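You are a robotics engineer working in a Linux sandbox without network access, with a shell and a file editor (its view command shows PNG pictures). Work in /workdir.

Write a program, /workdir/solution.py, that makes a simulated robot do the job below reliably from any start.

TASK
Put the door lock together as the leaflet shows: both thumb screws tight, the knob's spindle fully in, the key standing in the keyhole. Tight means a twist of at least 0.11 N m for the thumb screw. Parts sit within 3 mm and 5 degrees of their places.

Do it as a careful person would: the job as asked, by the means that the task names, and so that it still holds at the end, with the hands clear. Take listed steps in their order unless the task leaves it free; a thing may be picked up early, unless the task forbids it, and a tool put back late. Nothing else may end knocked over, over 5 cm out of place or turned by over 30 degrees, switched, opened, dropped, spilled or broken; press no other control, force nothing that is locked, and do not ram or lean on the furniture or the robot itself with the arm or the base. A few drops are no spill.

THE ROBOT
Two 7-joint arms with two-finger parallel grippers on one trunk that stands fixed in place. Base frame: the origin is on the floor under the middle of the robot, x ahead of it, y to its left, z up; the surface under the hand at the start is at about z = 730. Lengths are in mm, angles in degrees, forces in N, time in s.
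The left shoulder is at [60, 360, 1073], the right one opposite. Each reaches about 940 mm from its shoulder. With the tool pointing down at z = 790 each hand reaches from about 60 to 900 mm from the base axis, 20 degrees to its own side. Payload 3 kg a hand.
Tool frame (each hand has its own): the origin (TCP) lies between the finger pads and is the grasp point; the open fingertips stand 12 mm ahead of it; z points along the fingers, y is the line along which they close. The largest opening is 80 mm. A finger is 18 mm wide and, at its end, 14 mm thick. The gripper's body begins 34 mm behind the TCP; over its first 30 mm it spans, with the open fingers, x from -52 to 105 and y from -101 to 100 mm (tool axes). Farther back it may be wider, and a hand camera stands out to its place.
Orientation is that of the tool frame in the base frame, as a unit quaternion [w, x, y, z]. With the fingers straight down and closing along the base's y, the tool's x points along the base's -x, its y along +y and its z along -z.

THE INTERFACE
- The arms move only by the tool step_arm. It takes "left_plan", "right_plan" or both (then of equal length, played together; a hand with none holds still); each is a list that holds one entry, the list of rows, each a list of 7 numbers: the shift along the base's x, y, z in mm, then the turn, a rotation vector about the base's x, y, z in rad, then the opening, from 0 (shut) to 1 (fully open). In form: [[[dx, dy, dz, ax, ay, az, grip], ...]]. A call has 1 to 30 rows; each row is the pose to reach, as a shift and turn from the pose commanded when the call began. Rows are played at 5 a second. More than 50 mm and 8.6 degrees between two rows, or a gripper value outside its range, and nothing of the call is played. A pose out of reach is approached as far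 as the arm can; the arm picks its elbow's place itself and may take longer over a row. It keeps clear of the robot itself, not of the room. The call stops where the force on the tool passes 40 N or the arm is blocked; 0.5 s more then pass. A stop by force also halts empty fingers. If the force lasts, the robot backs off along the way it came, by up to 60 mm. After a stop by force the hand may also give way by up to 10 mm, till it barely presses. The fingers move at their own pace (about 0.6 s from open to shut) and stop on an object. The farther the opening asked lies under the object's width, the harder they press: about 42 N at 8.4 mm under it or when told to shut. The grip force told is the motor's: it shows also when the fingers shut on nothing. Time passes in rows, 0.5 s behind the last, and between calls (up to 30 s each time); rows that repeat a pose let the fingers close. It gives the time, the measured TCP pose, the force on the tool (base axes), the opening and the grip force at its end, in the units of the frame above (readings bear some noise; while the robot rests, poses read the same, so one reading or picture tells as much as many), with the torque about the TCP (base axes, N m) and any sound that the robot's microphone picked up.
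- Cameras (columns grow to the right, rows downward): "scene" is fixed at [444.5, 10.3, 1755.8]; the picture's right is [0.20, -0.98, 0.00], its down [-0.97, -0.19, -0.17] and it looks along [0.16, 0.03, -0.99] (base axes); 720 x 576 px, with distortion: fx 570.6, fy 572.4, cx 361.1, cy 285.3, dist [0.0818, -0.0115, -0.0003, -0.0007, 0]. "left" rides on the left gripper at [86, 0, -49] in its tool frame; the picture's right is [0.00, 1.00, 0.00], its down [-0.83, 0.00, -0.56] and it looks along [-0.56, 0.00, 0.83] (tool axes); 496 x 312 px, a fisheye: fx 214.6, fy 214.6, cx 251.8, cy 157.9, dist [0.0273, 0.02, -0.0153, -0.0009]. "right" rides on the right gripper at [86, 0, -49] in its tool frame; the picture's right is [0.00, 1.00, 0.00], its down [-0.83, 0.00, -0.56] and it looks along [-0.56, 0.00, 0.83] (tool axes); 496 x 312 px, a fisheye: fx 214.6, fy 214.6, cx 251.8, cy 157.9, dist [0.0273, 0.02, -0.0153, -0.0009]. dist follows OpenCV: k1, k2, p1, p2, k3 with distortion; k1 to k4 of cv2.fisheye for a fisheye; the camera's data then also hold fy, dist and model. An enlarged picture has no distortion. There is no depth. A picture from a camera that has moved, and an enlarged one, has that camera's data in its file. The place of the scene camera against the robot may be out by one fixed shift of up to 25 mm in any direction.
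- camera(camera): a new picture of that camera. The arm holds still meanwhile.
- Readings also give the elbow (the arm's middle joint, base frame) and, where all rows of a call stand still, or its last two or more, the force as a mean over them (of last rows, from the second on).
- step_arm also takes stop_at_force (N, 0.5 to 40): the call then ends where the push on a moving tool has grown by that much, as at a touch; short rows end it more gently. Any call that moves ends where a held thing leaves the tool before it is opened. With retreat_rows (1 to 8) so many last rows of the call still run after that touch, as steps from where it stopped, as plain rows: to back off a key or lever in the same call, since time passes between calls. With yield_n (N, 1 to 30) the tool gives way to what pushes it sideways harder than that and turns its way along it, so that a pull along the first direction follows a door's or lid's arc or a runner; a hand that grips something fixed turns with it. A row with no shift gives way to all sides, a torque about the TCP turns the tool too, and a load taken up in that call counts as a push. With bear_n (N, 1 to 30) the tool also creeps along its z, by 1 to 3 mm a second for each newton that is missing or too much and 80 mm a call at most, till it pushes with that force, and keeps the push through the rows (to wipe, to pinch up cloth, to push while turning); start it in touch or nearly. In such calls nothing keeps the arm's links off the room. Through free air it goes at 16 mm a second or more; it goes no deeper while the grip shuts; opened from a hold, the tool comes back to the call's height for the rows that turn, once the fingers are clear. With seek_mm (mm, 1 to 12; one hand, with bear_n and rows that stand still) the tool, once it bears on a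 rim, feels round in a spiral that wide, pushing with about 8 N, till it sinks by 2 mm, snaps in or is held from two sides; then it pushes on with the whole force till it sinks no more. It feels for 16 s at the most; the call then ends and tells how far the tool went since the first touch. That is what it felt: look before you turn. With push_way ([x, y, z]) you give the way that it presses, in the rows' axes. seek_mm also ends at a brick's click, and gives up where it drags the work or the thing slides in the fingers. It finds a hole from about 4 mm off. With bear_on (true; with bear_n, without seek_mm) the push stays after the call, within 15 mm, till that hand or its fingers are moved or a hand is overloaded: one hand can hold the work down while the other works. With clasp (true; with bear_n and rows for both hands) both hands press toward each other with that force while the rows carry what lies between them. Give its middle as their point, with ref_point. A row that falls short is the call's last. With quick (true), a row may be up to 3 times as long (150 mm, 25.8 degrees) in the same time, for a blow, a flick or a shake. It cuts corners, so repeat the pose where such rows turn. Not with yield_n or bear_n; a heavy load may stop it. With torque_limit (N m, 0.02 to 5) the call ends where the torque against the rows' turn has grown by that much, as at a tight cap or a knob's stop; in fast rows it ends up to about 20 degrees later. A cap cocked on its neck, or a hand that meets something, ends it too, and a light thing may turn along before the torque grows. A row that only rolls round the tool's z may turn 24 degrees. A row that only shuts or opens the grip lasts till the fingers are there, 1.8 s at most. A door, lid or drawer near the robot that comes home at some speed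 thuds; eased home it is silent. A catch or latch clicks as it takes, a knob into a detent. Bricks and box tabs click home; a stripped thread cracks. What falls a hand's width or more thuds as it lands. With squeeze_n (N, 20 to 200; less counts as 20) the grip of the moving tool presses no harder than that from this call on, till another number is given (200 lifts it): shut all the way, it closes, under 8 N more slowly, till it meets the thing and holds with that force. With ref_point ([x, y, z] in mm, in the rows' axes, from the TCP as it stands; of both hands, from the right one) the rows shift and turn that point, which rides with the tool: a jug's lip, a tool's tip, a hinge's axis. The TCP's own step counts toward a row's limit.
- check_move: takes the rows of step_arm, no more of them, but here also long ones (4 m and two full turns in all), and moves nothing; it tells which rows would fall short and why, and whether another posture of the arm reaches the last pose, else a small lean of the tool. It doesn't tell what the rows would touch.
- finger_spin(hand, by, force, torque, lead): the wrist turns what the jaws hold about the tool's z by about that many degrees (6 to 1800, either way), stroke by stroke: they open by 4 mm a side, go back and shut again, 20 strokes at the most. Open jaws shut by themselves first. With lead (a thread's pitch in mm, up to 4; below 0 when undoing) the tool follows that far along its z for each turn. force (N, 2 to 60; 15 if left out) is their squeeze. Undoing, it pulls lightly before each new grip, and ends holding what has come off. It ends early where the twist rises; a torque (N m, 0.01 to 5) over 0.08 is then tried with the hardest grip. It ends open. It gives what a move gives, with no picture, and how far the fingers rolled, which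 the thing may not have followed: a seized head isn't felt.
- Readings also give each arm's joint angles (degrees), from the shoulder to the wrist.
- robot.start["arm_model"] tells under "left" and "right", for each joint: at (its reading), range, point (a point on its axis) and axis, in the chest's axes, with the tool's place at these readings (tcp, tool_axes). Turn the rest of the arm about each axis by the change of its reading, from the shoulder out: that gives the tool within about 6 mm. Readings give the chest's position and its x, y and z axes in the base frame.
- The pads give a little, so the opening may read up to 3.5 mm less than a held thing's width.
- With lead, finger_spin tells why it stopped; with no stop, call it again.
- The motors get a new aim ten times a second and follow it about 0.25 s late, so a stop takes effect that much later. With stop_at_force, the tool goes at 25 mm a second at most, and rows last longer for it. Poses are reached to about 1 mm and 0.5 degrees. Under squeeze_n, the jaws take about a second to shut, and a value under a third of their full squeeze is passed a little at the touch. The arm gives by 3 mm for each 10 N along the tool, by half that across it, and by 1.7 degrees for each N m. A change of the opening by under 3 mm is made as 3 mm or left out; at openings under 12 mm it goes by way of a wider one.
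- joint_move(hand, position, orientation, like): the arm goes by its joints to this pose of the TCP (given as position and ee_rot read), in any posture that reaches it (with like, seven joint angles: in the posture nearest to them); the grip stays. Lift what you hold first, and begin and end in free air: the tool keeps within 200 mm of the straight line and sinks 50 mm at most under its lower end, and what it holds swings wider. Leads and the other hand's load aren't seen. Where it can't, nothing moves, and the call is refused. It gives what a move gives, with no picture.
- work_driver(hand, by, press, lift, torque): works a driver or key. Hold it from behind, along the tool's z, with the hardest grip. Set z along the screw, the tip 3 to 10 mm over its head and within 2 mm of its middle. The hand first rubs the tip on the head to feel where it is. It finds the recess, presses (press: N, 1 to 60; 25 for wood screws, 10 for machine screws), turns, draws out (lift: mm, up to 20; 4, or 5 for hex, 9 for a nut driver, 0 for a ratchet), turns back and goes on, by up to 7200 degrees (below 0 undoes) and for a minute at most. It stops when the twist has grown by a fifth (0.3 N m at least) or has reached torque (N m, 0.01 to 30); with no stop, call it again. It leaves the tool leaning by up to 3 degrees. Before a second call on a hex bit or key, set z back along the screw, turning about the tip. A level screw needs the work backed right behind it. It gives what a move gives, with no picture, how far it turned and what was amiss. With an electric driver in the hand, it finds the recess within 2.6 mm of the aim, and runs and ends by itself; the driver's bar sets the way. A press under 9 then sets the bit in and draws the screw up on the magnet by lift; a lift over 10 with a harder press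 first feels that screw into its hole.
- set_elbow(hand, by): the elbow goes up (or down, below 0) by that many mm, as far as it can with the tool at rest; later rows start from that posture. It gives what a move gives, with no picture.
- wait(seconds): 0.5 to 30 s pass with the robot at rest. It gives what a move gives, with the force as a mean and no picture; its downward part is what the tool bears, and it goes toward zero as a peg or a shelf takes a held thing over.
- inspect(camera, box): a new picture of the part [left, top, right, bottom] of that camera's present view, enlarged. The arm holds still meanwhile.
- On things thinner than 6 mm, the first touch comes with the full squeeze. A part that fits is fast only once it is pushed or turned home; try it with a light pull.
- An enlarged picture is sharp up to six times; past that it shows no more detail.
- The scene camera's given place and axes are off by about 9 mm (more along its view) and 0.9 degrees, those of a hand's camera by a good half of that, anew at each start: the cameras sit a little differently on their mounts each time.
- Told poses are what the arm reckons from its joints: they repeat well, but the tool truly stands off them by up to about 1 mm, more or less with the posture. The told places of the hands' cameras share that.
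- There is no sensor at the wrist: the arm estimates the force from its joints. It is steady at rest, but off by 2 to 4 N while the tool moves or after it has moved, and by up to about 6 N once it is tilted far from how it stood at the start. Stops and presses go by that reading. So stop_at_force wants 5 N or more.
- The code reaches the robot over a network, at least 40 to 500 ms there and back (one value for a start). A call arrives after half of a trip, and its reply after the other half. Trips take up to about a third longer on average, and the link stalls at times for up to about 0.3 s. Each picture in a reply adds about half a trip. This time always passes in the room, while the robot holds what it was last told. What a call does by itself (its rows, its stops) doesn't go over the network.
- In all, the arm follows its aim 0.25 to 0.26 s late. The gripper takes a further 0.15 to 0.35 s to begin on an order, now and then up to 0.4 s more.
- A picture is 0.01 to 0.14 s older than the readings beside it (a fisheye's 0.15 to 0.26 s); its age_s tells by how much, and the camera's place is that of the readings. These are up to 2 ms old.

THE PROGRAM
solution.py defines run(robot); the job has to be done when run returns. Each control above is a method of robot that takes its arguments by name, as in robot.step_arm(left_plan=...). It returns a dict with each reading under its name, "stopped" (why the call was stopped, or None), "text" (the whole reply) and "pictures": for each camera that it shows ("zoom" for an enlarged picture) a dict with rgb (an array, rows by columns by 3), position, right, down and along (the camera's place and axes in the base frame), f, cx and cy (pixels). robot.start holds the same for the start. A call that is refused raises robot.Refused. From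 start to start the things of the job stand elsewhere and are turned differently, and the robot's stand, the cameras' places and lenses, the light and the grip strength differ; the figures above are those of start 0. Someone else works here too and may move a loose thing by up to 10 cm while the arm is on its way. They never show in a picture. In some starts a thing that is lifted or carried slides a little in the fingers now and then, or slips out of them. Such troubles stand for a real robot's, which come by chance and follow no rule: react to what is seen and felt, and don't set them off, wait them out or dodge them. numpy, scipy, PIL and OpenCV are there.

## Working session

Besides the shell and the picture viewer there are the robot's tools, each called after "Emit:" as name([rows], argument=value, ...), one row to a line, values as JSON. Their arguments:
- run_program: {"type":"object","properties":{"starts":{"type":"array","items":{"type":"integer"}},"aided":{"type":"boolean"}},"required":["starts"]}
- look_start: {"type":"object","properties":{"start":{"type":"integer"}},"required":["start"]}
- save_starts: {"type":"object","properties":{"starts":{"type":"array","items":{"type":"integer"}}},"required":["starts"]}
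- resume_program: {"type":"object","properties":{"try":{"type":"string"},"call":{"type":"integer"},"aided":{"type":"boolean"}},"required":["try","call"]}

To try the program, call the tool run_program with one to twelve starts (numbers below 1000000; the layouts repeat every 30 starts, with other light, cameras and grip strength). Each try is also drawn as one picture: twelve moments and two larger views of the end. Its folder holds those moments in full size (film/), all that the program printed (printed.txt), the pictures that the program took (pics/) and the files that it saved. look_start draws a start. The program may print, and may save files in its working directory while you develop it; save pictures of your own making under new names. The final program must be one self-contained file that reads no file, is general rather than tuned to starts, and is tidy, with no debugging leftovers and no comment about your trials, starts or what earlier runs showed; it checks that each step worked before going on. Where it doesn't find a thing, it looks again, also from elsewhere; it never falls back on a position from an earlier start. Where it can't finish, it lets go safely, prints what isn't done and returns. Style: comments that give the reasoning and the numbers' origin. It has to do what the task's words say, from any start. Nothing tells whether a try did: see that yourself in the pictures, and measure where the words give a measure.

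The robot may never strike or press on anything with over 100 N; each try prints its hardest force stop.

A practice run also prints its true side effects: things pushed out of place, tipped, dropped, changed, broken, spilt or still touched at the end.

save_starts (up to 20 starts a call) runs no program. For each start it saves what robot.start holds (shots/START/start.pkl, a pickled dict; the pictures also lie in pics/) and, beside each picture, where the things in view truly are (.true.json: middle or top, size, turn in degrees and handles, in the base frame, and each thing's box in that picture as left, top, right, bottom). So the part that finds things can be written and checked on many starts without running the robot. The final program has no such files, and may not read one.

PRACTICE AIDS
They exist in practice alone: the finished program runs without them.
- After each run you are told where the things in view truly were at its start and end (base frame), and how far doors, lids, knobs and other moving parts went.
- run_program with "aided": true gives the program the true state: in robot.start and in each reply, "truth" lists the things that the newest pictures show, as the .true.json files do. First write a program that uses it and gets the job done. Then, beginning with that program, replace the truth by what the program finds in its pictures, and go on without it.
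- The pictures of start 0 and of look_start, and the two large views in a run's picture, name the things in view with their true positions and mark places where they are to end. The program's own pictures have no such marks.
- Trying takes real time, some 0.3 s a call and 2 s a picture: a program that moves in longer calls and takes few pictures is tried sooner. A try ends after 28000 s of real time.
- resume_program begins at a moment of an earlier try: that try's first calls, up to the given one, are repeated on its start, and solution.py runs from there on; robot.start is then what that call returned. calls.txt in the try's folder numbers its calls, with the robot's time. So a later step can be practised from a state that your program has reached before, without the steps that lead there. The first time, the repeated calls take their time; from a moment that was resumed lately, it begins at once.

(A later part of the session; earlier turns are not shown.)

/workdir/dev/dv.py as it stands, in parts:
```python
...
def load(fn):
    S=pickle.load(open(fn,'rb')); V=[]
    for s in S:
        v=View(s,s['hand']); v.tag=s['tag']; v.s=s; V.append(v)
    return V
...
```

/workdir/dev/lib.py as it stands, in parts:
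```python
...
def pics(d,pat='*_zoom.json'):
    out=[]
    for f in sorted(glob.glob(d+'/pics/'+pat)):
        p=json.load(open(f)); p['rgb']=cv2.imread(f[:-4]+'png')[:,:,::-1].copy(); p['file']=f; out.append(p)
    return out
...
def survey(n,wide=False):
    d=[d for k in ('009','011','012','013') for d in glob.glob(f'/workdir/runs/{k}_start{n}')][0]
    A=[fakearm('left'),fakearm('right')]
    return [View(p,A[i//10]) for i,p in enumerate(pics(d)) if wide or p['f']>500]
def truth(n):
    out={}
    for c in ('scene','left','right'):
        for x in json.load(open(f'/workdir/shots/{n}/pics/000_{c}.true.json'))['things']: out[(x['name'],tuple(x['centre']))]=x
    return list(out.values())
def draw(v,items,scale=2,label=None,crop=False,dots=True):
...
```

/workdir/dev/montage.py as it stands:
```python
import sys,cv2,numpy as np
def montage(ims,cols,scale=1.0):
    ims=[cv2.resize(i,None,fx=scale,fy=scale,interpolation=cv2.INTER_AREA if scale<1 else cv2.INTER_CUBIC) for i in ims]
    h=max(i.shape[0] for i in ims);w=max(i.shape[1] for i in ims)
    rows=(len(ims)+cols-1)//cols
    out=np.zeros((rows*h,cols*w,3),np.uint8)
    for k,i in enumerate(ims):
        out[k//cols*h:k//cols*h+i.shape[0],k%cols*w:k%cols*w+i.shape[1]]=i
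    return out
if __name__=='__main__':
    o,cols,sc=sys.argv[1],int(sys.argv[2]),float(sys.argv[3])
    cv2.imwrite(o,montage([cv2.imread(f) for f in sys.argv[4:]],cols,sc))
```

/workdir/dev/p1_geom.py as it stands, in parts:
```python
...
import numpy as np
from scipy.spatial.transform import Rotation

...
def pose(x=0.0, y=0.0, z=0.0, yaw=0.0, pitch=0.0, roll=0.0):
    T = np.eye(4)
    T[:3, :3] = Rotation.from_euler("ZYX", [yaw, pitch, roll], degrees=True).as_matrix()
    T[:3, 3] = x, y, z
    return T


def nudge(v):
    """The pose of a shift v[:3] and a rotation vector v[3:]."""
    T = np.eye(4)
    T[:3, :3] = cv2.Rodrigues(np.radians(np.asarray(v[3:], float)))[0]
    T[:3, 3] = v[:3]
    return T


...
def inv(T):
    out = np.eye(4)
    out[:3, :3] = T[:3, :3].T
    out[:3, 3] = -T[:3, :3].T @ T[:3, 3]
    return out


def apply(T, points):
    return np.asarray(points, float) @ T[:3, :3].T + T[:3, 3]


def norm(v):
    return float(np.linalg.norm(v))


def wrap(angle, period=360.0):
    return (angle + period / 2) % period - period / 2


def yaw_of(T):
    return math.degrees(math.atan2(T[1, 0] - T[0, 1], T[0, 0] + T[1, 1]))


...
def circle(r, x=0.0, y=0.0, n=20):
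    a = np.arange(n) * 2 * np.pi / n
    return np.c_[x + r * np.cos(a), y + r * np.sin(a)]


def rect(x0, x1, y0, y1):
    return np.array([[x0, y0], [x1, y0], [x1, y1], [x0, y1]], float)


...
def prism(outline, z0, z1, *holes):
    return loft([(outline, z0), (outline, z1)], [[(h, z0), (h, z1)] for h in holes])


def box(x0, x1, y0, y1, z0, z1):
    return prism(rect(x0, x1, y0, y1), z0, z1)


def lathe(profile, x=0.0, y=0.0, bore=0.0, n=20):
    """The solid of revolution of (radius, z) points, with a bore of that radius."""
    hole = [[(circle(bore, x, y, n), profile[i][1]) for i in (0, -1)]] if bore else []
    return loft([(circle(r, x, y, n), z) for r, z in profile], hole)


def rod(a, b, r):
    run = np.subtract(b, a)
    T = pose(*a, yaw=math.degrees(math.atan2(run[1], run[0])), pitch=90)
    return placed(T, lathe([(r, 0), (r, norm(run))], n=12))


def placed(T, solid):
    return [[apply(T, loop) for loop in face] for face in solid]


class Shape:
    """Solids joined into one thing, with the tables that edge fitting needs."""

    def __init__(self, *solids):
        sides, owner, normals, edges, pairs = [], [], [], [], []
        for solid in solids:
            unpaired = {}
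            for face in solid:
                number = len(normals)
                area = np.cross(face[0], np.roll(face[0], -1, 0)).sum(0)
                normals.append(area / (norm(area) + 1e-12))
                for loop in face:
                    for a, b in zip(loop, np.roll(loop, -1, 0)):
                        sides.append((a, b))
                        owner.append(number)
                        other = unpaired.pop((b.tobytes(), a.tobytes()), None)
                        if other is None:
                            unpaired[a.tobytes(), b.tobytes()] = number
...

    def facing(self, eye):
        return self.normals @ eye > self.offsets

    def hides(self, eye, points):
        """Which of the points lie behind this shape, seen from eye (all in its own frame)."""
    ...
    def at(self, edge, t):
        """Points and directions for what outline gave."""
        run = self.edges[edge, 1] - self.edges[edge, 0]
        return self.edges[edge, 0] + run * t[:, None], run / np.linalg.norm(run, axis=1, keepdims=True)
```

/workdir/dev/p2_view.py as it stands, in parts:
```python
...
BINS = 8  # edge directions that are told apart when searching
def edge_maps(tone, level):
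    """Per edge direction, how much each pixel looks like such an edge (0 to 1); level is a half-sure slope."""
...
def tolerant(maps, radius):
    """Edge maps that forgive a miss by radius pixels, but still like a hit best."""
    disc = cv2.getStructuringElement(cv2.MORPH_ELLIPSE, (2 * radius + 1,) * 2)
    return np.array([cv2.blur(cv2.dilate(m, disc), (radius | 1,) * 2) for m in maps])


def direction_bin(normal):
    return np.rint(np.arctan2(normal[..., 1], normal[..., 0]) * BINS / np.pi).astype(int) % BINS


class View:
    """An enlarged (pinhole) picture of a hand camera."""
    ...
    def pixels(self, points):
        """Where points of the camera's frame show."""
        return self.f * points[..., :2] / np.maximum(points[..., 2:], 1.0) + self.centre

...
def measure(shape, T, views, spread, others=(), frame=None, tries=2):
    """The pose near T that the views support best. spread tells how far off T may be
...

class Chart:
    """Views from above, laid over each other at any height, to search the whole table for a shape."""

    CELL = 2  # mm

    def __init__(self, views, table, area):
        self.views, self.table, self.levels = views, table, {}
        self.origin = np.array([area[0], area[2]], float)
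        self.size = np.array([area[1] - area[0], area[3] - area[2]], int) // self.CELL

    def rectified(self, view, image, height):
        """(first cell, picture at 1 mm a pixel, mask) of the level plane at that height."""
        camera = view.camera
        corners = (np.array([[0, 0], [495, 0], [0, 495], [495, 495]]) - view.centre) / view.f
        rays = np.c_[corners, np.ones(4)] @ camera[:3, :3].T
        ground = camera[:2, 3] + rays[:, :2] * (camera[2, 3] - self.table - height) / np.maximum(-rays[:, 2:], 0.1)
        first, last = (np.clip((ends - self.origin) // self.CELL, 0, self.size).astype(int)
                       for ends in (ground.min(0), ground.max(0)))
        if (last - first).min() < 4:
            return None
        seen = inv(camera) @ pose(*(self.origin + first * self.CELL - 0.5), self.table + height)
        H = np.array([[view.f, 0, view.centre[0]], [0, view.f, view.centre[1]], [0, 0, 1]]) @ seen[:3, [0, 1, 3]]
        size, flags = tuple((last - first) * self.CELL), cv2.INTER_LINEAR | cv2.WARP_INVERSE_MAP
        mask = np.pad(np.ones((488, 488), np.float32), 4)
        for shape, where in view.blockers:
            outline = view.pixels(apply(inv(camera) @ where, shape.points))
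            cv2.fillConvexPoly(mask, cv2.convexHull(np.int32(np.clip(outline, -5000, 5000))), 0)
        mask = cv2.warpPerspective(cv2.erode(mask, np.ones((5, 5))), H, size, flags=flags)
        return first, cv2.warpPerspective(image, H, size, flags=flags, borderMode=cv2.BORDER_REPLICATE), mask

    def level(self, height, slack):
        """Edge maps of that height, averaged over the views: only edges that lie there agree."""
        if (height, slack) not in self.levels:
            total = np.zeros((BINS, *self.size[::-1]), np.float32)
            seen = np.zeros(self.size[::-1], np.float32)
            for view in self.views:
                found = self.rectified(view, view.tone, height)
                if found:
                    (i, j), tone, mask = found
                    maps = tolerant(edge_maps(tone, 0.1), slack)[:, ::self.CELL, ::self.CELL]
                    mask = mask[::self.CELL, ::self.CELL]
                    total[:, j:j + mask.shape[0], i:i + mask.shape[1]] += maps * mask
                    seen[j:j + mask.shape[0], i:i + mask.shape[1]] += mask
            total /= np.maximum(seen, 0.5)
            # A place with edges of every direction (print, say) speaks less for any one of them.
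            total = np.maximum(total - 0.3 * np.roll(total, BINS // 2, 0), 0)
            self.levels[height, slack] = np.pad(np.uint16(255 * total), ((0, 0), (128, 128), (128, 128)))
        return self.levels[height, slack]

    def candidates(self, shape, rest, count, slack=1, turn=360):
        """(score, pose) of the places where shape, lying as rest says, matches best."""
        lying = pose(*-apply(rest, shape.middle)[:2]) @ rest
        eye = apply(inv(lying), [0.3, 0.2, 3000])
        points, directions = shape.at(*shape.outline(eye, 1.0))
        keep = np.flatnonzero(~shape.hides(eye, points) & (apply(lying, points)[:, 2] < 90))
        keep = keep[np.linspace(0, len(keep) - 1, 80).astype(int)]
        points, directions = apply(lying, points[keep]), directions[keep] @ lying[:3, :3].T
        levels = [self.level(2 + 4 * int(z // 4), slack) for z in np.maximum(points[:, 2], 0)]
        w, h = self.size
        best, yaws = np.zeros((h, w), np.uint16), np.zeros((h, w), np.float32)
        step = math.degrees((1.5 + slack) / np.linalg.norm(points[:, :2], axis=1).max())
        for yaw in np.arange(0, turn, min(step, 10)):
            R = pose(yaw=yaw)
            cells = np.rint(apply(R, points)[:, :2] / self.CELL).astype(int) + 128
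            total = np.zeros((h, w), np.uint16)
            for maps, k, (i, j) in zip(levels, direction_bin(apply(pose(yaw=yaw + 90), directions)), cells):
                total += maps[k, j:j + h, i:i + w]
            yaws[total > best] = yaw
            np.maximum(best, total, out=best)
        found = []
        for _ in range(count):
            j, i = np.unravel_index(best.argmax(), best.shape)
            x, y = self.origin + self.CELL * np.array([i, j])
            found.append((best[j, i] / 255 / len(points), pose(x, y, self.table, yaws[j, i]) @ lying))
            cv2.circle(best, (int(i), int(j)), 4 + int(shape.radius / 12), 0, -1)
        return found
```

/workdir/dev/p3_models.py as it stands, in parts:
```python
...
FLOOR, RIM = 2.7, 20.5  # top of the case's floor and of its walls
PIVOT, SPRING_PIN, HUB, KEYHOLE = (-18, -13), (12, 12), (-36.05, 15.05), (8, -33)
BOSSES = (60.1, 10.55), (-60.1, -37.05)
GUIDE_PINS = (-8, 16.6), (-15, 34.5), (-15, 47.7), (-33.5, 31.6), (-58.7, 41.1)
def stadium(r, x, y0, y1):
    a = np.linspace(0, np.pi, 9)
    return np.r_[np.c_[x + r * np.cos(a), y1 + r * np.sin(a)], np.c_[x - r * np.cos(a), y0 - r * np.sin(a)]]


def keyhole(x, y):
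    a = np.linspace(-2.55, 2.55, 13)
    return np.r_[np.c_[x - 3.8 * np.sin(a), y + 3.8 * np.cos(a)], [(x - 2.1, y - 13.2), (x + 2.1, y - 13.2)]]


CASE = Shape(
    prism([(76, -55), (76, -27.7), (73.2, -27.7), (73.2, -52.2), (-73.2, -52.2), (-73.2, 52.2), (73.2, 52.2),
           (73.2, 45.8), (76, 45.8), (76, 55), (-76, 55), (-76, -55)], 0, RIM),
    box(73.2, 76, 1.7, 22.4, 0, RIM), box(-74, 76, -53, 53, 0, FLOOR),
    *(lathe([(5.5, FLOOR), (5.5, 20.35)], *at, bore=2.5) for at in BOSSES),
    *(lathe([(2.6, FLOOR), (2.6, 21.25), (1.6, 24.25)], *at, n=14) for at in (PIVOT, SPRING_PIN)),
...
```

View /workdir/out/a.png

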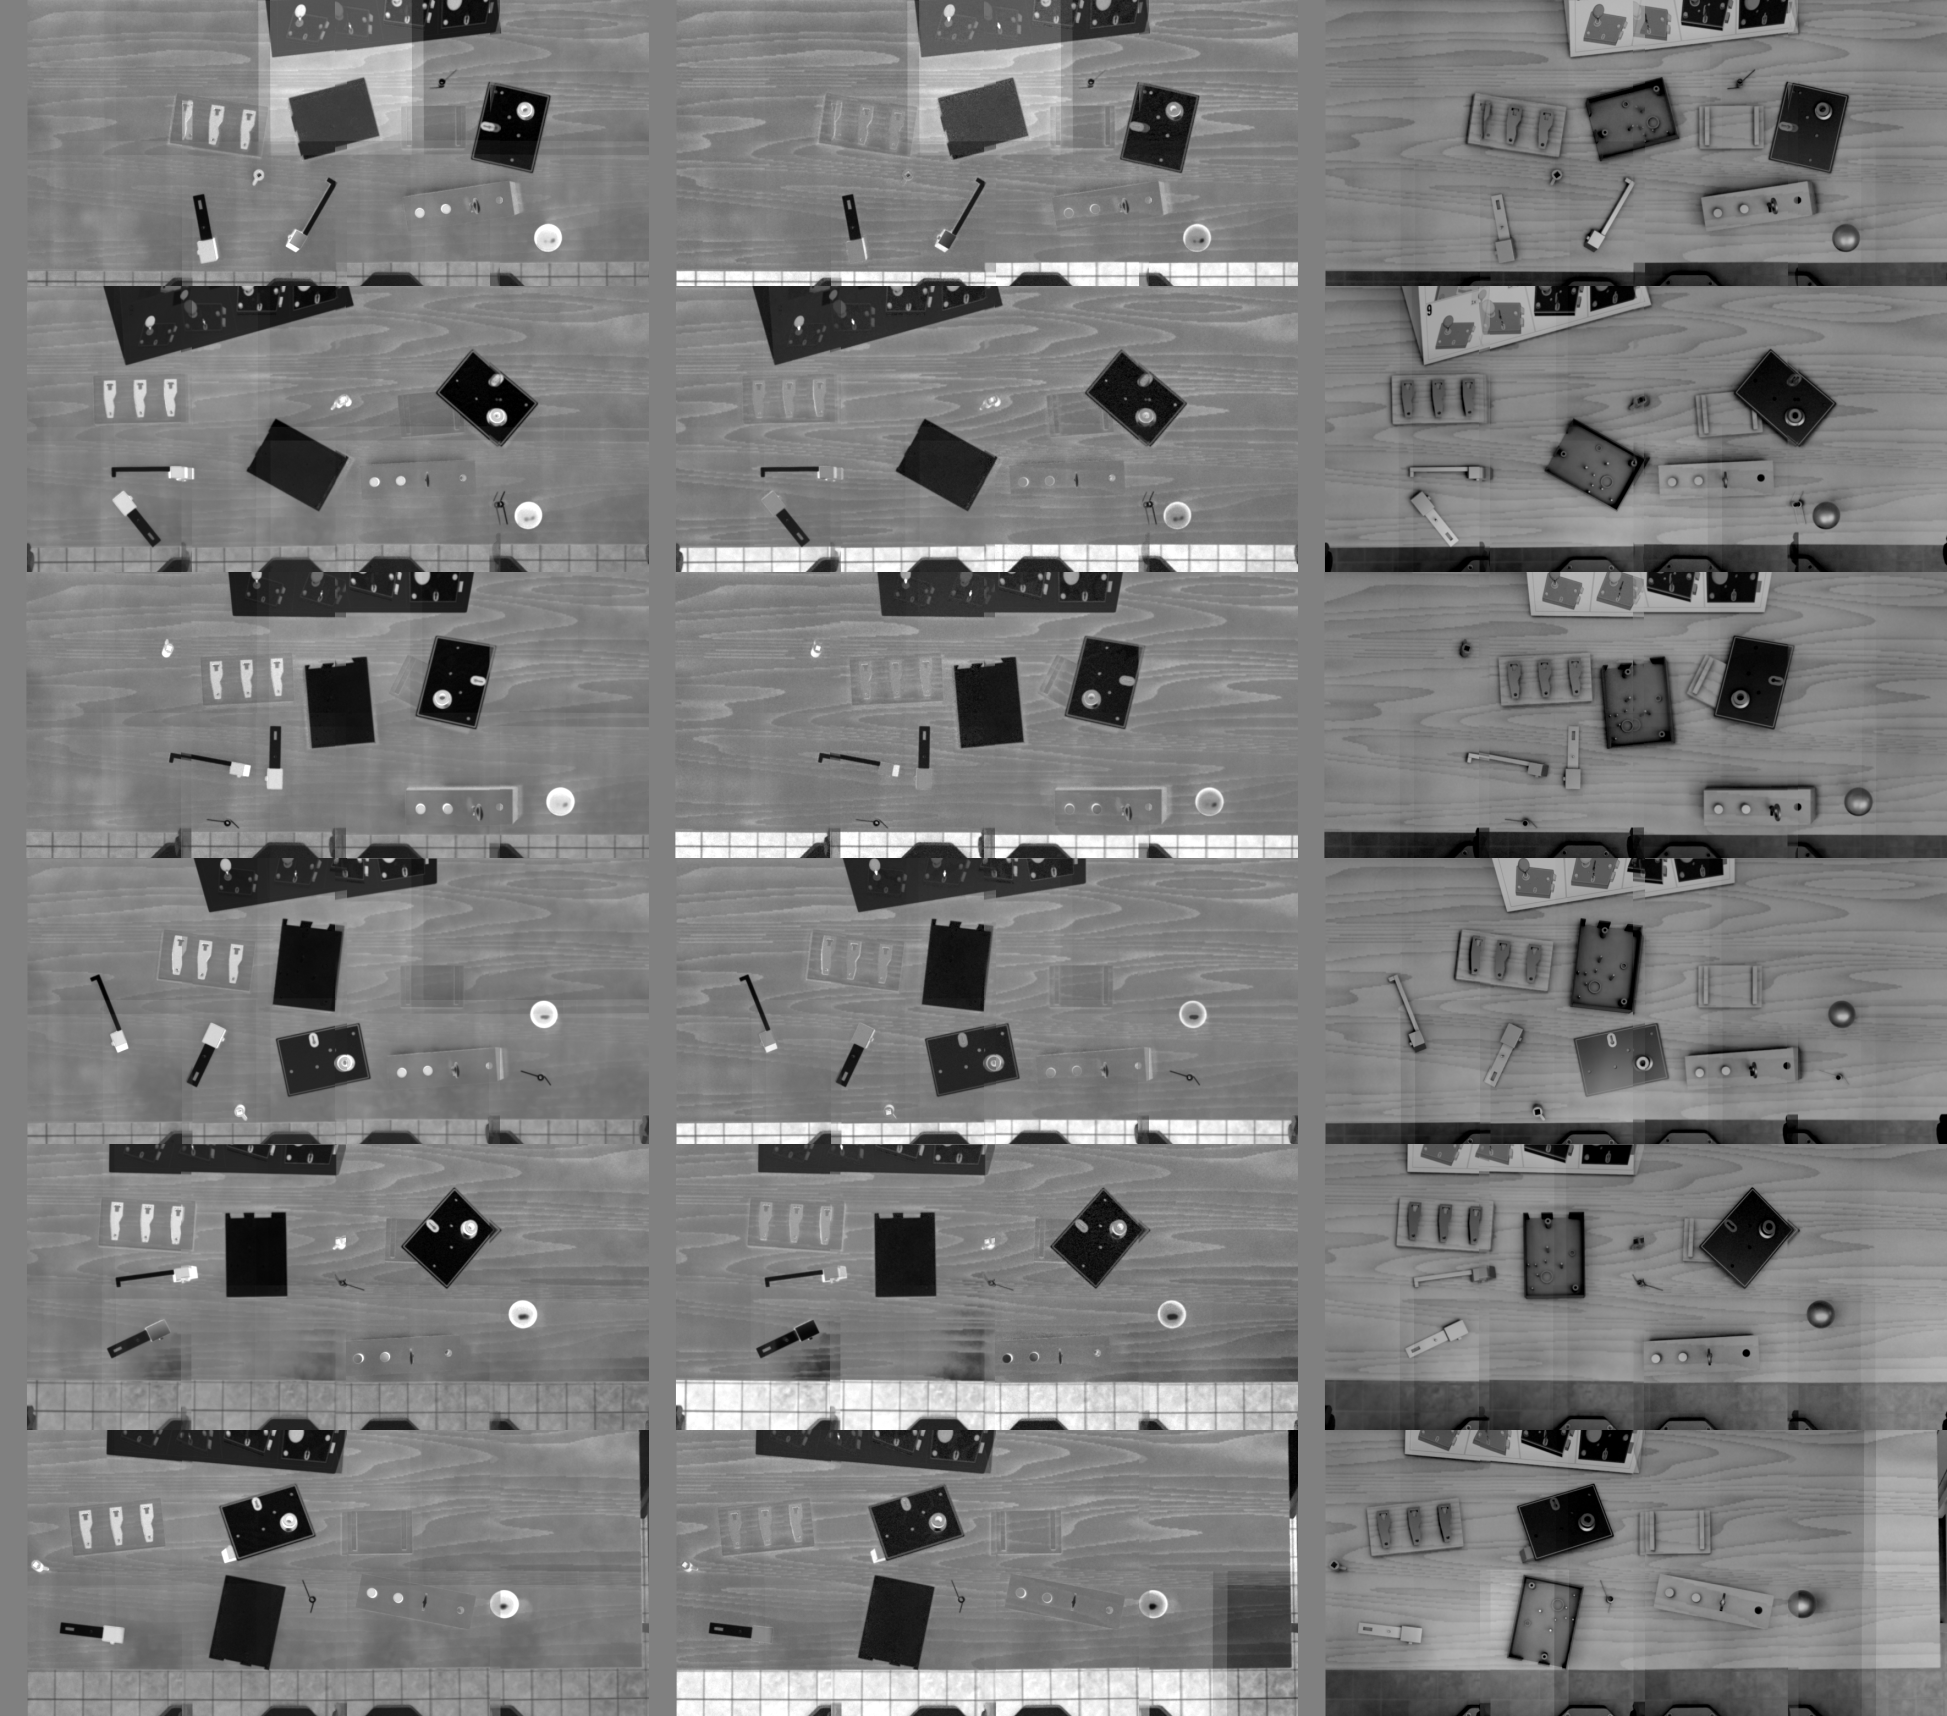

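```bash
cd /workdir
cat > dev/devcal.py <<'E'
exec(open('/workdir/dev/lib.py').read())
from scipy.optimize import least_squares
SH={'lock case':(CASE,0),'dead bolt':(DEAD_BOLT,0),'latch bolt':(LATCH_BOLT,0),'lock lever':(LEVER,20),'screw holder':(SCREW_HOLDER,0),'thumb screw':(SCREW,27),'latch spring':(SPRING,0),'square-holed follower':(FOLLOWER,0)}
def truepose(t,sh,z): return pose(*t['centre'][:2],730+z,t['yaw'])@pose(*-sh.middle[:2])
if __name__=='__main__':
  for n in map(int,sys.argv[1:]):
    V=survey(n); TR=truth(n); out=[]
    for h in (0,1):
        arm=V[8*h].arm
        for it in range(2):
            obs=[]
            for st in (V[8*h:8*h+4],V[8*h+4:8*h+8]):
                for t in TR:
                    if t['name'] not in SH: continue
                    sh,z=SH[t['name']]; T=truepose(t,sh,z)
                    if abs(t['centre'][1]-st[0].told[1,3])>215: continue
                    s=4 if it==0 else 1
                    f=measure(sh,T,st,(s,s,0.01,.01,.01,1))
                    if f.support>0.45: obs.append((st[0].told,apply(inv(st[0].camera),apply(f.T,sh.middle)),apply(T,sh.middle)))
            def res(x):
                r=[]
                for told,a,P in obs:
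                    b=apply(inv(told@nudge(x)),P); r+=list((a[:2]/a[2]-b[:2]/b[2])*400/0.5)
                return np.r_[r,x/[3,3,4,.3,.3,.3]]
            x=least_squares(res,np.zeros(6),loss='soft_l1').x; arm.mounting=nudge(x)
        out.append(x); print(n,h,len(obs),x,np.median(np.abs(res(x)[:-6])).round(2)/2,flush=True)
    pickle.dump(out,open(f'/workdir/dev/cal/{n}.pkl','wb'))
E
mkdir -p dev/cal; export OMP_NUM_THREADS=1; time (python3 dev/devcal.py $(seq 0 14) > /tmp/o1 &  python3 dev/devcal.py $(seq 15 29) > /tmp/o2; wait); head -14 /tmp/o1; cat /tmp/o1 /tmp/o2 | awk '{print $NF}' | tr '\n' ' '
```

```text
0 0 11 [ 2.59 -2.04 -2.34  0.04  0.31 -0.15] 0.29
0 1 4 [ 0.97 -1.71 -1.71  0.3  -0.08 -0.06] 0.245
1 0 12 [ 0.42 -3.66 -5.09  0.01  0.52  0.25] 0.17
1 1 8 [ -0.57  -1.51 -12.98   0.25  -0.19   0.  ] 0.24
2 0 10 [ 0.61 -2.8  12.93  0.15  0.18 -0.27] 0.16
2 1 5 [-1.21 -1.3  -4.48  0.12 -0.46  0.13] 0.125
3 0 12 [ 0.82  2.1  -2.66 -0.37  0.02 -0.14] 0.155
3 1 4 [ 4.21  1.63 -3.3  -0.2   0.02 -0.69] 0.135
4 0 11 [-1.44  2.3  11.04 -0.09 -0.22  0.42] 0.315
4 1 7 [-1.87  1.91  2.9  -0.23 -0.09  0.27] 0.195
5 0 8 [ 3.96  0.12 -9.99 -0.06  0.07 -0.08] 0.255
5 1 9 [-1.21 -0.54  1.98 -0.13  0.08 -0.07] 0.195
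6 0 13 [-2.26  0.49 -3.3   0.51 -0.09  0.05] 0.185
6 1 1 [-1.4  -6.09  0.01  0.21 -0.08  0.03] 0.05
0.29 0.245 0.17 0.24 0.16 0.125 0.155 0.135 0.315 0.195 0.255 0.195 0.185 0.05 0.12 0.165 0.295 0.14 0.17 0.28 0.145 0.21 0.175 0.135 0.175 0.235 0.15 0.13 0.17 0.1 0.24 0.08 0.205 0.155 0.205 0.17 0.315 0.285 0.12 0.2 0.225 0.26 0.245 0.175 0.155 0.17 0.225 0.11 0.26 0.155 0.16 0.215 0.095 0.025 0.155 0.17 0.5 0.195 0.2 0.155 
real	0m17.454s
user	0m33.928s
sys	0m0.506s
```

```bash
cd /workdir; python3 - <<'E'
s=open('dev/p1_geom.py').read()
s=s.replace('''    """Solids joined into one thing, with the tables that edge fitting needs."""

    def __init__(self, *solids):
        sides, owner, normals, edges, pairs = [], [], [], [], []
        for solid in solids:
            unpaired = {}
            for face in solid:
                number = len(normals)
''','''    """Solids joined into one thing, sorted by their look: brass, grey (iron, steel, paper) or wood."""

    def __init__(self, brass=(), grey=(), wood=()):
        self.faces, sides, owner, normals, edges, pairs = [], [], [], [], [], []
        for look, solid in [(k, solid) for k, group in enumerate((brass, grey, wood)) for solid in group]:
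            unpaired = {}
            for face in solid:
                number = len(normals)
                self.faces.append((face, look))
''')
s=s.replace('''    def facing(self, eye):''','''    def relief(self, T, cell, border=8):
        """This shape at T from above: the first cell's number, and each cell's height and look (-1: none)."""
        ends = apply(T, self.points)[:, :2]
        first = np.floor((ends.min(0) - border) / cell).astype(int)
        size = np.ceil((ends.max(0) + border) / cell).astype(int) - first + 1
        heights, looks = np.full(size[::-1], -1e3, np.float32), np.full(size[::-1], -1, np.int8)
        for (face, look), normal in zip(self.faces, self.normals @ T[:3, :3].T):
            if normal[2] > 0.02:
                loops = [apply(T, loop) for loop in face]
                cells = [loop[:, :2] / cell - first for loop in loops]
                low, high = np.floor(cells[0].min(0)).astype(int), np.ceil(cells[0].max(0)).astype(int) + 1
                mask = np.zeros((high - low)[::-1], np.uint8)
                cv2.fillPoly(mask, [np.int32(np.rint((c - low) * 16)) for c in cells], 1, shift=4)
                x, y = ((np.arange(low[k], high[k]) + first[k]) * cell for k in (0, 1))
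                z = (normal @ loops[0][0] - normal[0] * x - normal[1] * y[:, None]) / normal[2]
                z = np.clip(z, loops[0][:, 2].min(), loops[0][:, 2].max())
                window = np.s_[low[1]:high[1], low[0]:high[0]]
                above = (mask > 0) & (z > heights[window])
                heights[window][above], looks[window][above] = z[above], look
        return first, heights, looks

    def facing(self, eye):''')
open('dev/p1_geom.py','w').write(s)

s=open('dev/p3_models.py').read()
a=s.index('CASE = Shape(')
s=s[:a]+'''CASE = Shape(grey=[
    prism([(76, -55), (76, -27.7), (73.2, -27.7), (73.2, -52.2), (-73.2, -52.2), (-73.2, 52.2), (73.2, 52.2),
           (73.2, 45.8), (76, 45.8), (76, 55), (-76, 55), (-76, -55)], 0, RIM),
    box(73.2, 76, 1.7, 22.4, 0, RIM), box(-74, 76, -53, 53, 0, FLOOR),
    *(lathe([(5.5, FLOOR), (5.5, 20.35)], *at, bore=2.5) for at in BOSSES),
    *(lathe([(2.6, FLOOR), (2.6, 21.25), (1.6, 24.25)], *at, n=14) for at in (PIVOT, SPRING_PIN)),
    *(lathe([(2, FLOOR), (2, 10.8), (1, 13.8)], *at, n=14) for at in GUIDE_PINS),
    lathe([(11.8, FLOOR), (11.8, 6.15)], *HUB, bore=9.55, n=24),
    lathe([(5.35, FLOOR), (5.35, 5.75)], *KEYHOLE, bore=3.7)])

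DEAD_BOLT = Shape(
    brass=[box(22.2, 60, -13.7, 13.7, 0, 14.8), box(38, 44.1, -18, -13.7, 0, 11.9)],
    grey=[prism(rect(-58, 22.2, -10, 10), 0, 2.85, rect(-49.4, -32, -3.3, 3.3)),
          lathe([(2.4, 2.85), (2.4, 11.55), (1.4, 14.55)], n=14)])

LEVER = Shape(brass=[prism(
    [(-6.9, 5.9), (30.3, 10.9), (60, 10.9), (60, -10.9), (36, -10.9), (24, -4.9), (12.2, -7.4), (-6.9, -4.9)],
    0, 2.85, circle(3.2, n=16),
    [(42.5, -3.35), (50.5, -3.35), (50.5, -6.6), (55.25, -6.6), (55.25, 6.6), (50.5, 6.6), (50.5, 3.35), (42.5, 3.35)])])

LATCH_BOLT = Shape(
    brass=[placed(pose(roll=90), prism([(0, 0), (36.2, 0), (36.2, 2.3), (25.1, 14.4), (0, 14.4)], -11, 11)),
           box(14.9, 19.8, -14.9, -11, 0, 11.5)],
    grey=[prism([(-108, 10.9), (-108, -6.7), (-101.3, -6.7), (-101.3, 3.3), (0, 3.3), (0, 10.9)], 0, 8.6)])

FOLLOWER = Shape(brass=[
    prism(circle(8.9, n=24), 0, 16.7, rect(-4.67, 4.67, -4.67, 4.67)),
    placed(pose(yaw=23.2), prism(np.r_[stadium(2.5, 0, 0, 18.3)[:9], [(-2.5, 7.9), (2.5, 7.9)]], 4.25, 10))])

SPRING = Shape(grey=[
    lathe([(5.75, 0.5), (5.75, 14.1)], bore=4.1),
    rod((-3.4, -4.7, 1.5), (-23.65, 0.7, 1.5), 0.85), rod((5.7, 3, 2.9), (37.8, 16, 2.9), 0.85)])

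COVER = Shape(
    brass=[prism(rect(-73, 73, -51.9, 51.9), 3, 3.05, rect(-72.25, 72.25, -51.15, 51.15)),
           lathe([(16.1, 3), (16.1, 3.7), (13, 5.27), (12.6, 5.3), (12.6, 11.4), (11.6, 13.8)], *HUB, bore=6.4, n=24),
           prism(stadium(7.5, 8, -43, -32.1), 3, 3.25, keyhole(*KEYHOLE))],
    grey=[prism(rect(-75.8, 75.8, -54.8, 54.8), 0, 3, *(circle(3.25, *at, 14) for at in (PIVOT, SPRING_PIN)),
                *(circle(3, *at, 14) for at in BOSSES))])

SCREW = Shape(brass=[lathe([(1.6, 0), (2.4, 1), (2.4, 10)], n=14), lathe([(7.9, 10), (7.9, 19), (7.1, 20)])])

KNOB = Shape(
    brass=[lathe([(11, 28.5), (11, 31), (8.9, 32.7), (7.7, 40), (11, 42), (17.2, 45), (20.3, 49), (22.4, 53),
                  (23.1, 57), (22.4, 61), (20.7, 65), (17.5, 68), (13.2, 71), (3, 73.6)], n=24)],
    grey=[box(-4, 4, -4, 4, 0, 28.5)])

KEY = Shape(grey=[
    lathe([(3, 0), (3, 43.3), (4.5, 44.5), (4.5, 46), (3, 47.2), (3, 50.5)], n=14),
    box(-1.5, 1.5, -12, -2.5, 5, 15),
    placed(pose(z=63.1, pitch=90), prism(circle(13.2), -1.8, 1.8, circle(8.2)))])

# What else stands on the table.
LEVER_HOLDER = Shape(wood=[box(-85, 85, -45, 45, 0, 8), *(box(x - 4, x + 4, -33, 30, 8, 20) for x in (-55, 0, 55))])
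COVER_HOLDER = Shape(wood=[box(-60, 60, -40, 40, 0, 6), *(box(x - 4, x + 4, -35, 35, 6, 18) for x in (-45, 45))])
SCREW_HOLDER = Shape(wood=[prism(rect(-100, 100, -30, 30), 0, 36, circle(6.5, 75), keyhole(15, 0))])
LEAFLET = Shape(grey=[placed(pose(roll=90), prism([(0, 0), (193, 0), (96, 265)], -210, 210))])


'''
open('dev/p3_models.py','w').write(s)

s=open('dev/p2_view.py').read()
a=s.index('class Chart:')
s=s[:a]+'''class Chart:
    """Views from above, laid over each other at any height, to search an area for a shape."""

    CELL = 2  # mm
    PAD = 128  # cells around the area, so that a shape may stick out of it

    def __init__(self, views, table, area):
        self.views, self.table, self.levels = views, table, {}
        self.origin = np.array([area[0], area[2]], float)
        self.size = np.array([area[1] - area[0], area[3] - area[2]], int) // self.CELL
        self.allowed = np.ones(self.size[::-1], bool)

    def rectified(self, view, height):
        """(first cell, tone at 1 mm a pixel, mask) of the level plane at that height."""
        camera = view.camera
        corners = (np.array([[0, 0], [495, 0], [0, 495], [495, 495]]) - view.centre) / view.f
        rays = np.c_[corners, np.ones(4)] @ camera[:3, :3].T
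        ground = camera[:2, 3] + rays[:, :2] * (camera[2, 3] - self.table - height) / np.maximum(-rays[:, 2:], 0.1)
        first, last = (np.clip((ends - self.origin) // self.CELL, 0, self.size).astype(int)
                       for ends in (ground.min(0), ground.max(0)))
        if (last - first).min() < 4:
            return None
        seen = inv(camera) @ pose(*(self.origin + first * self.CELL), self.table + height)
        H = np.array([[view.f, 0, view.centre[0]], [0, view.f, view.centre[1]], [0, 0, 1]]) @ seen[:3, [0, 1, 3]]
        size, flags = tuple((last - first) * self.CELL), cv2.INTER_LINEAR | cv2.WARP_INVERSE_MAP
        mask = np.pad(np.ones((488, 488), np.float32), 4)
        for shape, where in view.blockers:
            outline = view.pixels(apply(inv(camera) @ where, shape.points))
            cv2.fillConvexPoly(mask, cv2.convexHull(np.int32(np.clip(outline, -5000, 5000))), 0)
        mask = cv2.warpPerspective(cv2.erode(mask, np.ones((5, 5))), H, size, flags=flags)
        return first, cv2.warpPerspective(view.tone, H, size, flags=flags, borderMode=cv2.BORDER_REPLICATE), mask

    def level(self, height, slack=1):
        """Maps of that height, averaged over the views so that only what lies there agrees:
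        edges by direction, then how much each cell looks like brass, like grey and like wood."""
        if (height, slack) not in self.levels:
            total = np.zeros((BINS + 3, *self.size[::-1]), np.float32)
            seen = np.zeros(self.size[::-1], np.float32)
            for view in self.views:
                found = self.rectified(view, height)
                if found:
                    (i, j), tone, mask = found
                    # Against the table's wood, brass is richer in red over blue and grey things are poorer.
                    warm, red = np.moveaxis(hues(tone) - view.arm.wood, -1, 0)
                    brass, grey = np.clip(warm / 0.15 - 0.4, 0, 1), np.clip(-warm / 0.2 - 0.6, 0, 1)
                    looks = np.array([brass, grey, (1 - brass - grey) * (red < 0.12)])
                    maps = np.r_[tolerant(edge_maps(tone, 0.1), slack), looks][:, ::self.CELL, ::self.CELL]
                    mask = mask[::self.CELL, ::self.CELL]
                    total[:, j:j + mask.shape[0], i:i + mask.shape[1]] += maps * mask
                    seen[j:j + mask.shape[0], i:i + mask.shape[1]] += mask
            total /= np.maximum(seen, 0.5)
            # A place with edges of every direction speaks less for any one of them.
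            total[:BINS] = np.maximum(total[:BINS] - 0.3 * np.roll(total[:BINS], BINS // 2, 0), 0)
            self.levels[height, slack] = np.pad(np.int16(127 * total), ((0, 0), *[(self.PAD, self.PAD)] * 2))
        return self.levels[height, slack]

    @staticmethod
    def template(shape, lying):
        """Points, and for each its edge's direction or its look, of shape as seen from above:
        on its edges, on its faces, and just outside it (where its look should end)."""
        def some(rows, count):
            rows = rows[rows[:, 2] < 90]
            return rows[np.linspace(0, len(rows) - 1, count).astype(int)]

        eye = apply(inv(lying), [0.3, 0.2, 3000])
        points, directions = shape.at(*shape.outline(eye, 1.0))
        edges = np.c_[apply(lying, points), directions @ lying[:3, :3].T][~shape.hides(eye, points)]
        first, heights, looks = shape.relief(lying, 1.0)
        distance, nearest = distance_transform_edt(looks < 0, return_indices=True)
        y, x = np.indices(looks.shape)
        cells = np.stack([x + first[0], y + first[1], heights[tuple(nearest)], looks[tuple(nearest)]], -1)
        order = np.random.default_rng(1).permutation
        faces = np.vstack([order(cells[looks == k])[:200] for k in np.unique(looks[looks >= 0])])
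        return some(edges, 72), some(faces, 36), some(order(cells[(distance > 3.5) & (distance < 7)]), 36)

    def candidates(self, shape, rest, count, slack=1, turn=360):
        """(score, pose) of the places where shape, lying as rest says, matches best."""
        lying = pose(*-apply(rest, shape.middle)[:2]) @ rest
        edges, faces, around = self.template(shape, lying)
        wooden = faces[0, 3] == 2  # wood on wood: there is no change of look around it
        points = np.r_[edges[:, :3], faces[:, :3], around[:0 if wooden else None, :3]]
        levels = [self.level(2 + 4 * int(z // 4), slack) for z in np.maximum(points[:, 2], 0)]
        looks = BINS + np.r_[faces[:, 3], around[:, 3]].astype(int)
        w, h = self.size
        best, yaws = np.zeros((h, w), np.int16), np.zeros((h, w), np.float32)
        step = math.degrees((1.5 + slack) / np.linalg.norm(points[:, :2], axis=1).max())
        for yaw in np.arange(0, turn, min(step, 10)):
            cells = np.rint(apply(pose(yaw=yaw), points)[:, :2] / self.CELL).astype(int) + self.PAD
            kinds = np.r_[direction_bin(apply(pose(yaw=yaw + 90), edges[:, 3:])), looks]
            total = np.zeros((h, w), np.int16)
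            for n, (maps, k, (i, j)) in enumerate(zip(levels, kinds, cells)):
                (np.add if n < len(edges) + len(faces) else np.subtract)(total, maps[k, j:j + h, i:i + w], out=total)
            yaws[total > best] = yaw
            np.maximum(best, total, out=best)
        best *= self.allowed
        found = []
        for _ in range(count):
            j, i = np.unravel_index(best.argmax(), best.shape)
            x, y = self.origin + self.CELL * np.array([i, j])
            found.append((best[j, i] / 127 / (len(edges) + len(faces)), pose(x, y, self.table, yaws[j, i]) @ lying))
            cv2.circle(best, (int(i), int(j)), 4 + int(shape.radius / 12), 0, -1)
        return found


'''
s=s.replace('''def direction_bin(normal):''','''def hues(tone):
    """Red over blue and red over green, which do not change with the brightness."""
    logs = np.log(np.maximum(np.exp(tone) - 17, 1))
    return logs[..., :1] - logs[..., :0:-1]


def direction_bin(normal):''')
open('dev/p2_view.py','w').write(s)
s=open('dev/p1_geom.py').read()
s=s.replace("from scipy.spatial.transform","from scipy.ndimage import distance_transform_edt\nfrom scipy.optimize import least_squares\nfrom scipy.spatial.transform")
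open('dev/p1_geom.py','w').write(s)
s=open('dev/lib.py').read()
s=s.replace("""    return [View(p,A[i//10]) for i,p in enumerate(pics(d)) if wide or p['f']>500]""","""    V=[View(p,A[i//10]) for i,p in enumerate(pics(d)) if wide or p['f']>500]
    if os.path.exists(f'/workdir/dev/cal/{n}.pkl'):
        for a,x in zip(A,pickle.load(open(f'/workdir/dev/cal/{n}.pkl','rb'))): a.mounting=nudge(x)
    for a in A: a.wood=np.median(np.vstack([hues(v.tone[::8,::8]).reshape(-1,2) for v in V if v.arm is a]),0)
    return V""")
open('dev/lib.py','w').write(s)
E
cat > /tmp/v.py <<'E'
exec(open('/workdir/dev/lib.py').read())
SH={'lock case':(CASE,0),'dead bolt':(DEAD_BOLT,0),'latch bolt':(LATCH_BOLT,0),'square-holed follower':(FOLLOWER,0),'latch spring':(SPRING,0),'lock lever':(LEVER,20),'lock cover':(COVER,12),'door knob':(KNOB,0),'thumb screw':(SCREW,27),'screw holder':(SCREW_HOLDER,0),'lever holder':(LEVER_HOLDER,0),'cover holder':(COVER_HOLDER,0)}
for n in map(int,sys.argv[1:]):
    V=survey(n); TR=truth(n); t0=time.time()
    charts=[Chart(V,730,(480,1000,-680,680))]; line=f'{n:2d} '
    for name,(sh,z) in SH.items():
        C=sorted([c for ch in charts for c in ch.candidates(sh,pose(z=z),8,slack=3 if 'cover' in name and 'hold' not in name else 1,turn=1 if 'knob' in name or 'thumb' in name else 360)],key=lambda c:-c[0])
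        tr=[t for t in TR if t['name']==name]
        if not tr: line+='|--       '; continue
        ok=[any(norm(apply(T,sh.middle)[:2]-t['centre'][:2])<14 and ('knob' in name or 'thumb' in name or abs(wrap(yaw_of(T)-t['yaw'],180 if 'holder' in name else 360))<20) for t in tr) for s,T in C]
        k=ok.index(True) if True in ok else -1
        f=ok.index(False)
        line+=f'|{k:2d} {C[k][0]*100:2.0f}/{C[f][0]*100:2.0f}'+('*' if k else ' ')
    print(line,round(time.time()-t0,1),flush=True)
E
echo '   | case    | dead    | latch   | foll    | spring  | lever   | cover   | knob  |screw | sh | lh | ch'; export OMP_NUM_THREADS=1; (python3 /tmp/v.py $(seq 0 14) > /tmp/o1 &  python3 /tmp/v.py $(seq 15 29) > /tmp/o2; wait); cat /tmp/o1 /tmp/o2
```

```text
   | case    | dead    | latch   | foll    | spring  | lever   | cover   | knob  |screw | sh | lh | ch
 0 | 0 79/72 | 0 78/47 | 0 84/51 | 0 72/61 | 0 67/47 | 0 79/45 | 0 75/59 | 0 91/36 | 0 90/63 | 0 80/65 | 0 63/55 |-1 52/57* 6.6
 1 | 0 77/63 | 0 70/50 | 0 83/55 | 0 78/66 | 0 71/48 | 0 74/46 | 0 74/58 | 0 85/36 | 0 80/79 | 0 77/63 | 0 57/52 | 0 71/54  6.5
 2 | 0 80/69 | 0 85/45 | 0 84/52 | 0 85/71 | 0 61/48 | 0 79/44 | 0 75/61 | 0 91/34 | 0 89/83 | 0 76/63 | 0 60/52 |-1 50/54* 6.1
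15 | 0 79/66 | 0 77/45 | 0 69/45 | 0 80/66 | 0 68/47 | 0 76/42 | 0 72/58 | 3 36/38*| 0 91/77 | 0 76/61 | 0 62/57 |-1 51/55* 6.7Traceback (most recent call last):
  File "/tmp/v.py", line 12, in <module>
    f=ok.index(False)
ValueError: False is not in list
Traceback (most recent call last):
  File "/tmp/v.py", line 12, in <module>
    f=ok.index(False)
ValueError: False is not in list
```

```bash
cd /workdir; sed -i 's/f=ok.index(False)/f=ok.index(False) if False in ok else -1/' /tmp/v.py; export OMP_NUM_THREADS=1; (python3 /tmp/v.py $(seq 3 14) > /tmp/o1 &  python3 /tmp/v.py $(seq 16 29) > /tmp/o2; wait); cat /tmp/o1 /tmp/o2
```

```text
 3 | 0 75/54 | 0 81/44 | 0 80/50 | 0 70/61 | 0 75/54 | 0 72/40 | 0 65/60 | 0 87/35 | 0 91/46 | 0 73/61 | 0 58/54 | 0 81/59  6.5
 4 | 0 82/65 | 0 83/47 | 0 78/48 | 0 74/60 | 0 62/50 | 0 80/42 | 0 76/61 | 0 85/40 | 0 85/62 | 0 75/62 |--       | 0 73/55  6.2
 5 | 0 77/66 | 0 84/49 | 0 85/55 | 0 55/50 | 0 72/53 | 0 78/46 | 0 75/65 | 0 90/39 | 0 73/59 | 0 80/64 | 0 62/55 |-1 53/55* 7.0
 6 | 0 70/55 | 0 69/43 | 0 79/47 | 0 79/62 | 0 71/49 | 0 79/41 | 0 59/58 | 0 69/36 | 0 78/77 | 0 67/59 |--       |-1 50/53* 7.0
 7 | 0 83/63 | 0 74/45 | 0 83/48 | 0 77/65 | 0 63/52 | 0 77/43 | 0 65/60 | 0 88/32 | 1 81/82*| 0 79/65 | 0 59/54 |-1 50/57* 6.4
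 8 | 0 78/50 | 0 72/45 | 0 76/46 | 0 81/70 | 0 57/48 | 0 76/39 | 0 65/56 | 0 86/35 | 0 89/75 | 0 77/62 | 0 61/57 | 0 82/58  6.9
 9 | 0 78/60 | 0 80/49 | 0 83/55 | 0 74/65 | 0 77/50 | 0 78/42 | 0 69/57 | 0 83/36 | 0 89/56 | 0 76/65 | 0 63/57 | 6 54/57* 7.1
10 | 0 79/55 | 0 74/45 | 0 80/53 | 0 61/51 | 0 62/51 | 0 80/43 | 1 60/63*| 0 86/32 | 0 88/52 | 0 78/63 | 0 59/53 |--        7.4
11 | 0 77/55 | 0 71/46 | 0 85/53 | 0 57/52 | 0 73/56 | 0 73/44 | 0 75/61 | 0 87/37 | 0 84/52 | 0 75/61 | 0 61/54 | 0 61/58  7.1
12 | 0 80/62 | 0 70/46 | 0 87/52 | 0 61/55 | 0 71/51 | 0 80/44 | 0 76/60 | 0 88/43 | 0 85/76 | 0 73/62 | 0 62/54 | 0 66/59  6.9
13 | 0 77/61 | 0 70/42 | 0 77/49 | 0 61/52 | 0 66/54 | 0 81/43 | 0 67/59 | 0 86/33 | 0 66/55 | 0 70/57 |--       |-1 50/55* 7.2
14 | 0 81/68 | 0 79/45 | 0 72/48 | 0 65/56 | 0 73/49 | 0 79/44 | 0 74/64 | 0 90/39 | 0 67/57 | 0 74/60 | 0 60/56 |-1 51/54* 6.8
16 | 0 79/73 | 0 68/44 | 0 78/50 | 2 56/57*| 0 72/53 | 0 79/42 | 0 77/61 | 0 76/38 | 0 91/62 | 0 72/59 | 0 60/54 |-1 51/55* 5.7
17 | 0 76/57 | 0 82/46 | 0 83/53 | 0 60/58 | 0 69/48 | 0 75/42 | 0 67/60 | 0 92/40 | 0 89/57 | 0 73/60 |--       |-1 53/58* 6.4
18 | 0 79/68 | 0 75/48 | 0 88/53 | 0 55/54 | 0 66/47 | 0 74/47 | 0 75/61 | 0 89/32 | 0 86/61 | 0 76/61 | 0 58/52 |-1 51/53* 6.2
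19 | 0 80/57 | 0 84/44 | 6 47/53*| 0 67/59 | 0 73/47 | 0 79/45 | 0 73/62 | 0 88/36 | 0 86/72 | 0 77/65 | 0 59/55 | 0 81/59  6.6
20 | 0 77/59 | 0 72/46 | 0 87/55 | 0 59/57 | 0 64/50 | 0 78/42 | 0 73/63 | 0 88/31 | 0 78/70 | 0 71/59 |--       | 0 56/55  5.5
21 | 0 81/59 | 0 79/43 | 0 70/47 | 0 54/50 | 0 71/52 | 0 77/42 | 0 73/61 | 0 72/34 | 0 86/45 | 0 73/59 |--       | 5 53/57* 7.0
22 | 0 83/71 | 0 75/44 | 0 80/49 | 0 73/60 | 0 65/48 | 0 78/43 | 0 72/62 | 0 77/35 | 0 88/81 | 0 76/62 | 0 60/58 |-1 52/57* 6.0
23 | 0 80/56 | 0 70/42 | 0 74/53 | 0 73/63 | 0 74/49 | 0 75/41 | 0 73/63 | 0 75/37 | 0 88/69 | 0 75/61 | 0 61/53 | 2 52/55* 6.5
24 | 0 79/70 | 0 72/44 | 0 81/50 | 0 64/53 | 0 57/51 | 0 76/42 | 0 75/60 | 0 60/38 | 0 80/55 | 0 75/63 | 0 59/52 |--        7.6
25 | 0 81/65 | 0 78/42 | 0 76/56 | 0 60/56 | 0 56/52 | 0 77/52 | 0 72/64 | 0 59/32 | 1 62/64*| 0 75/60 |--       |-1 51/52* 7.3
26 | 0 61/54 | 0 80/49 | 0 86/51 | 0 60/53 | 2 47/49*| 0 81/46 | 1 56/58*| 0 73/36 | 0 89/85 | 0 65/57 | 0 61/58 | 0 71/56  6.9
27 | 0 82/54 | 0 72/45 | 0 87/52 | 0 62/56 | 0 67/53 | 0 79/43 | 0 68/60 | 0 88/36 | 0 88/42 | 0 76/61 |--       | 0 83/61  6.9
28 | 0 81/71 | 0 73/45 | 0 82/57 | 3 47/54*| 0 76/51 | 0 78/43 | 0 76/64 | 0 87/34 | 0 86/67 | 0 75/64 |--       |-1 51/54* 5.9
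29 | 0 80/55 | 0 73/47 | 0 89/52 | 0 74/62 | 0 70/54 | 0 76/43 | 0 69/61 | 0 69/31 | 0 92/46 | 0 75/61 | 0 61/52 | 6 52/55* 6.5
```

```bash
cd /workdir
cat > /tmp/v.py <<'E'
exec(open('/workdir/dev/lib.py').read())
S=pickle.load(open('/workdir/dev/fing0.pkl','rb'))
print([(i,s['tag'],s['hand'],s['width'],round(s['f'])) for i,s in enumerate(S)])
own=[i for i,s in enumerate(S) if s['tag']=='own']; fi=[i for i,s in enumerate(S) if s['tag']=='fing']
cv2.imwrite('/workdir/out/a.png',montage([S[i]['rgb'][:,:,::-1] for i in own[:6]+fi[1:6:4]],4,1))
E
python3 /tmp/v.py
```

```text
[(0, 'fing', 'right', 79.9, 1169), (1, 'fing', 'right', 79.9, 371), (2, 'own', 'left', 32.2, 416), (3, 'fing', 'right', 79.9, 1155), (4, 'fing', 'right', 79.9, 371), (5, 'own', 'left', 0.0, 546), (6, 'fing', 'right', 79.9, 1169), (7, 'fing', 'right', 79.9, 371), (8, 'own', 'left', 32.0, 419), (9, 'fing', 'right', 79.9, 1169), (10, 'fing', 'right', 79.9, 371), (11, 'own', 'left', 72.0, 316), (12, 'fing', 'right', 79.9, 1155), (13, 'fing', 'right', 79.9, 371), (14, 'own', 'left', 72.0, 317), (15, 'fing', 'right', 79.9, 1169), (16, 'fing', 'right', 79.9, 371), (17, 'own', 'left', 32.0, 416), (18, None, 'left', 20.0, 702), (19, None, 'left', 20.0, 701), (20, None, 'left', 20.0, 702), (21, None, 'left', 20.0, 702), (22, None, 'left', 20.0, 702), (23, None, 'left', 20.0, 702), (24, None, 'left', 20.0, 697), (25, None, 'left', 20.0, 640), (26, None, 'left', 20.0, 697), (27, None, 'left', 20.0, 689), (28, None, 'left', 20.0, 694), (29, 'wall', 'left', 20.0, 365), (30, 'wall', 'left', 2.9, 363), (31, 'wall', 'left', 2.9, 170), (32, 'wall', 'left', 2.9, 169)]
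```

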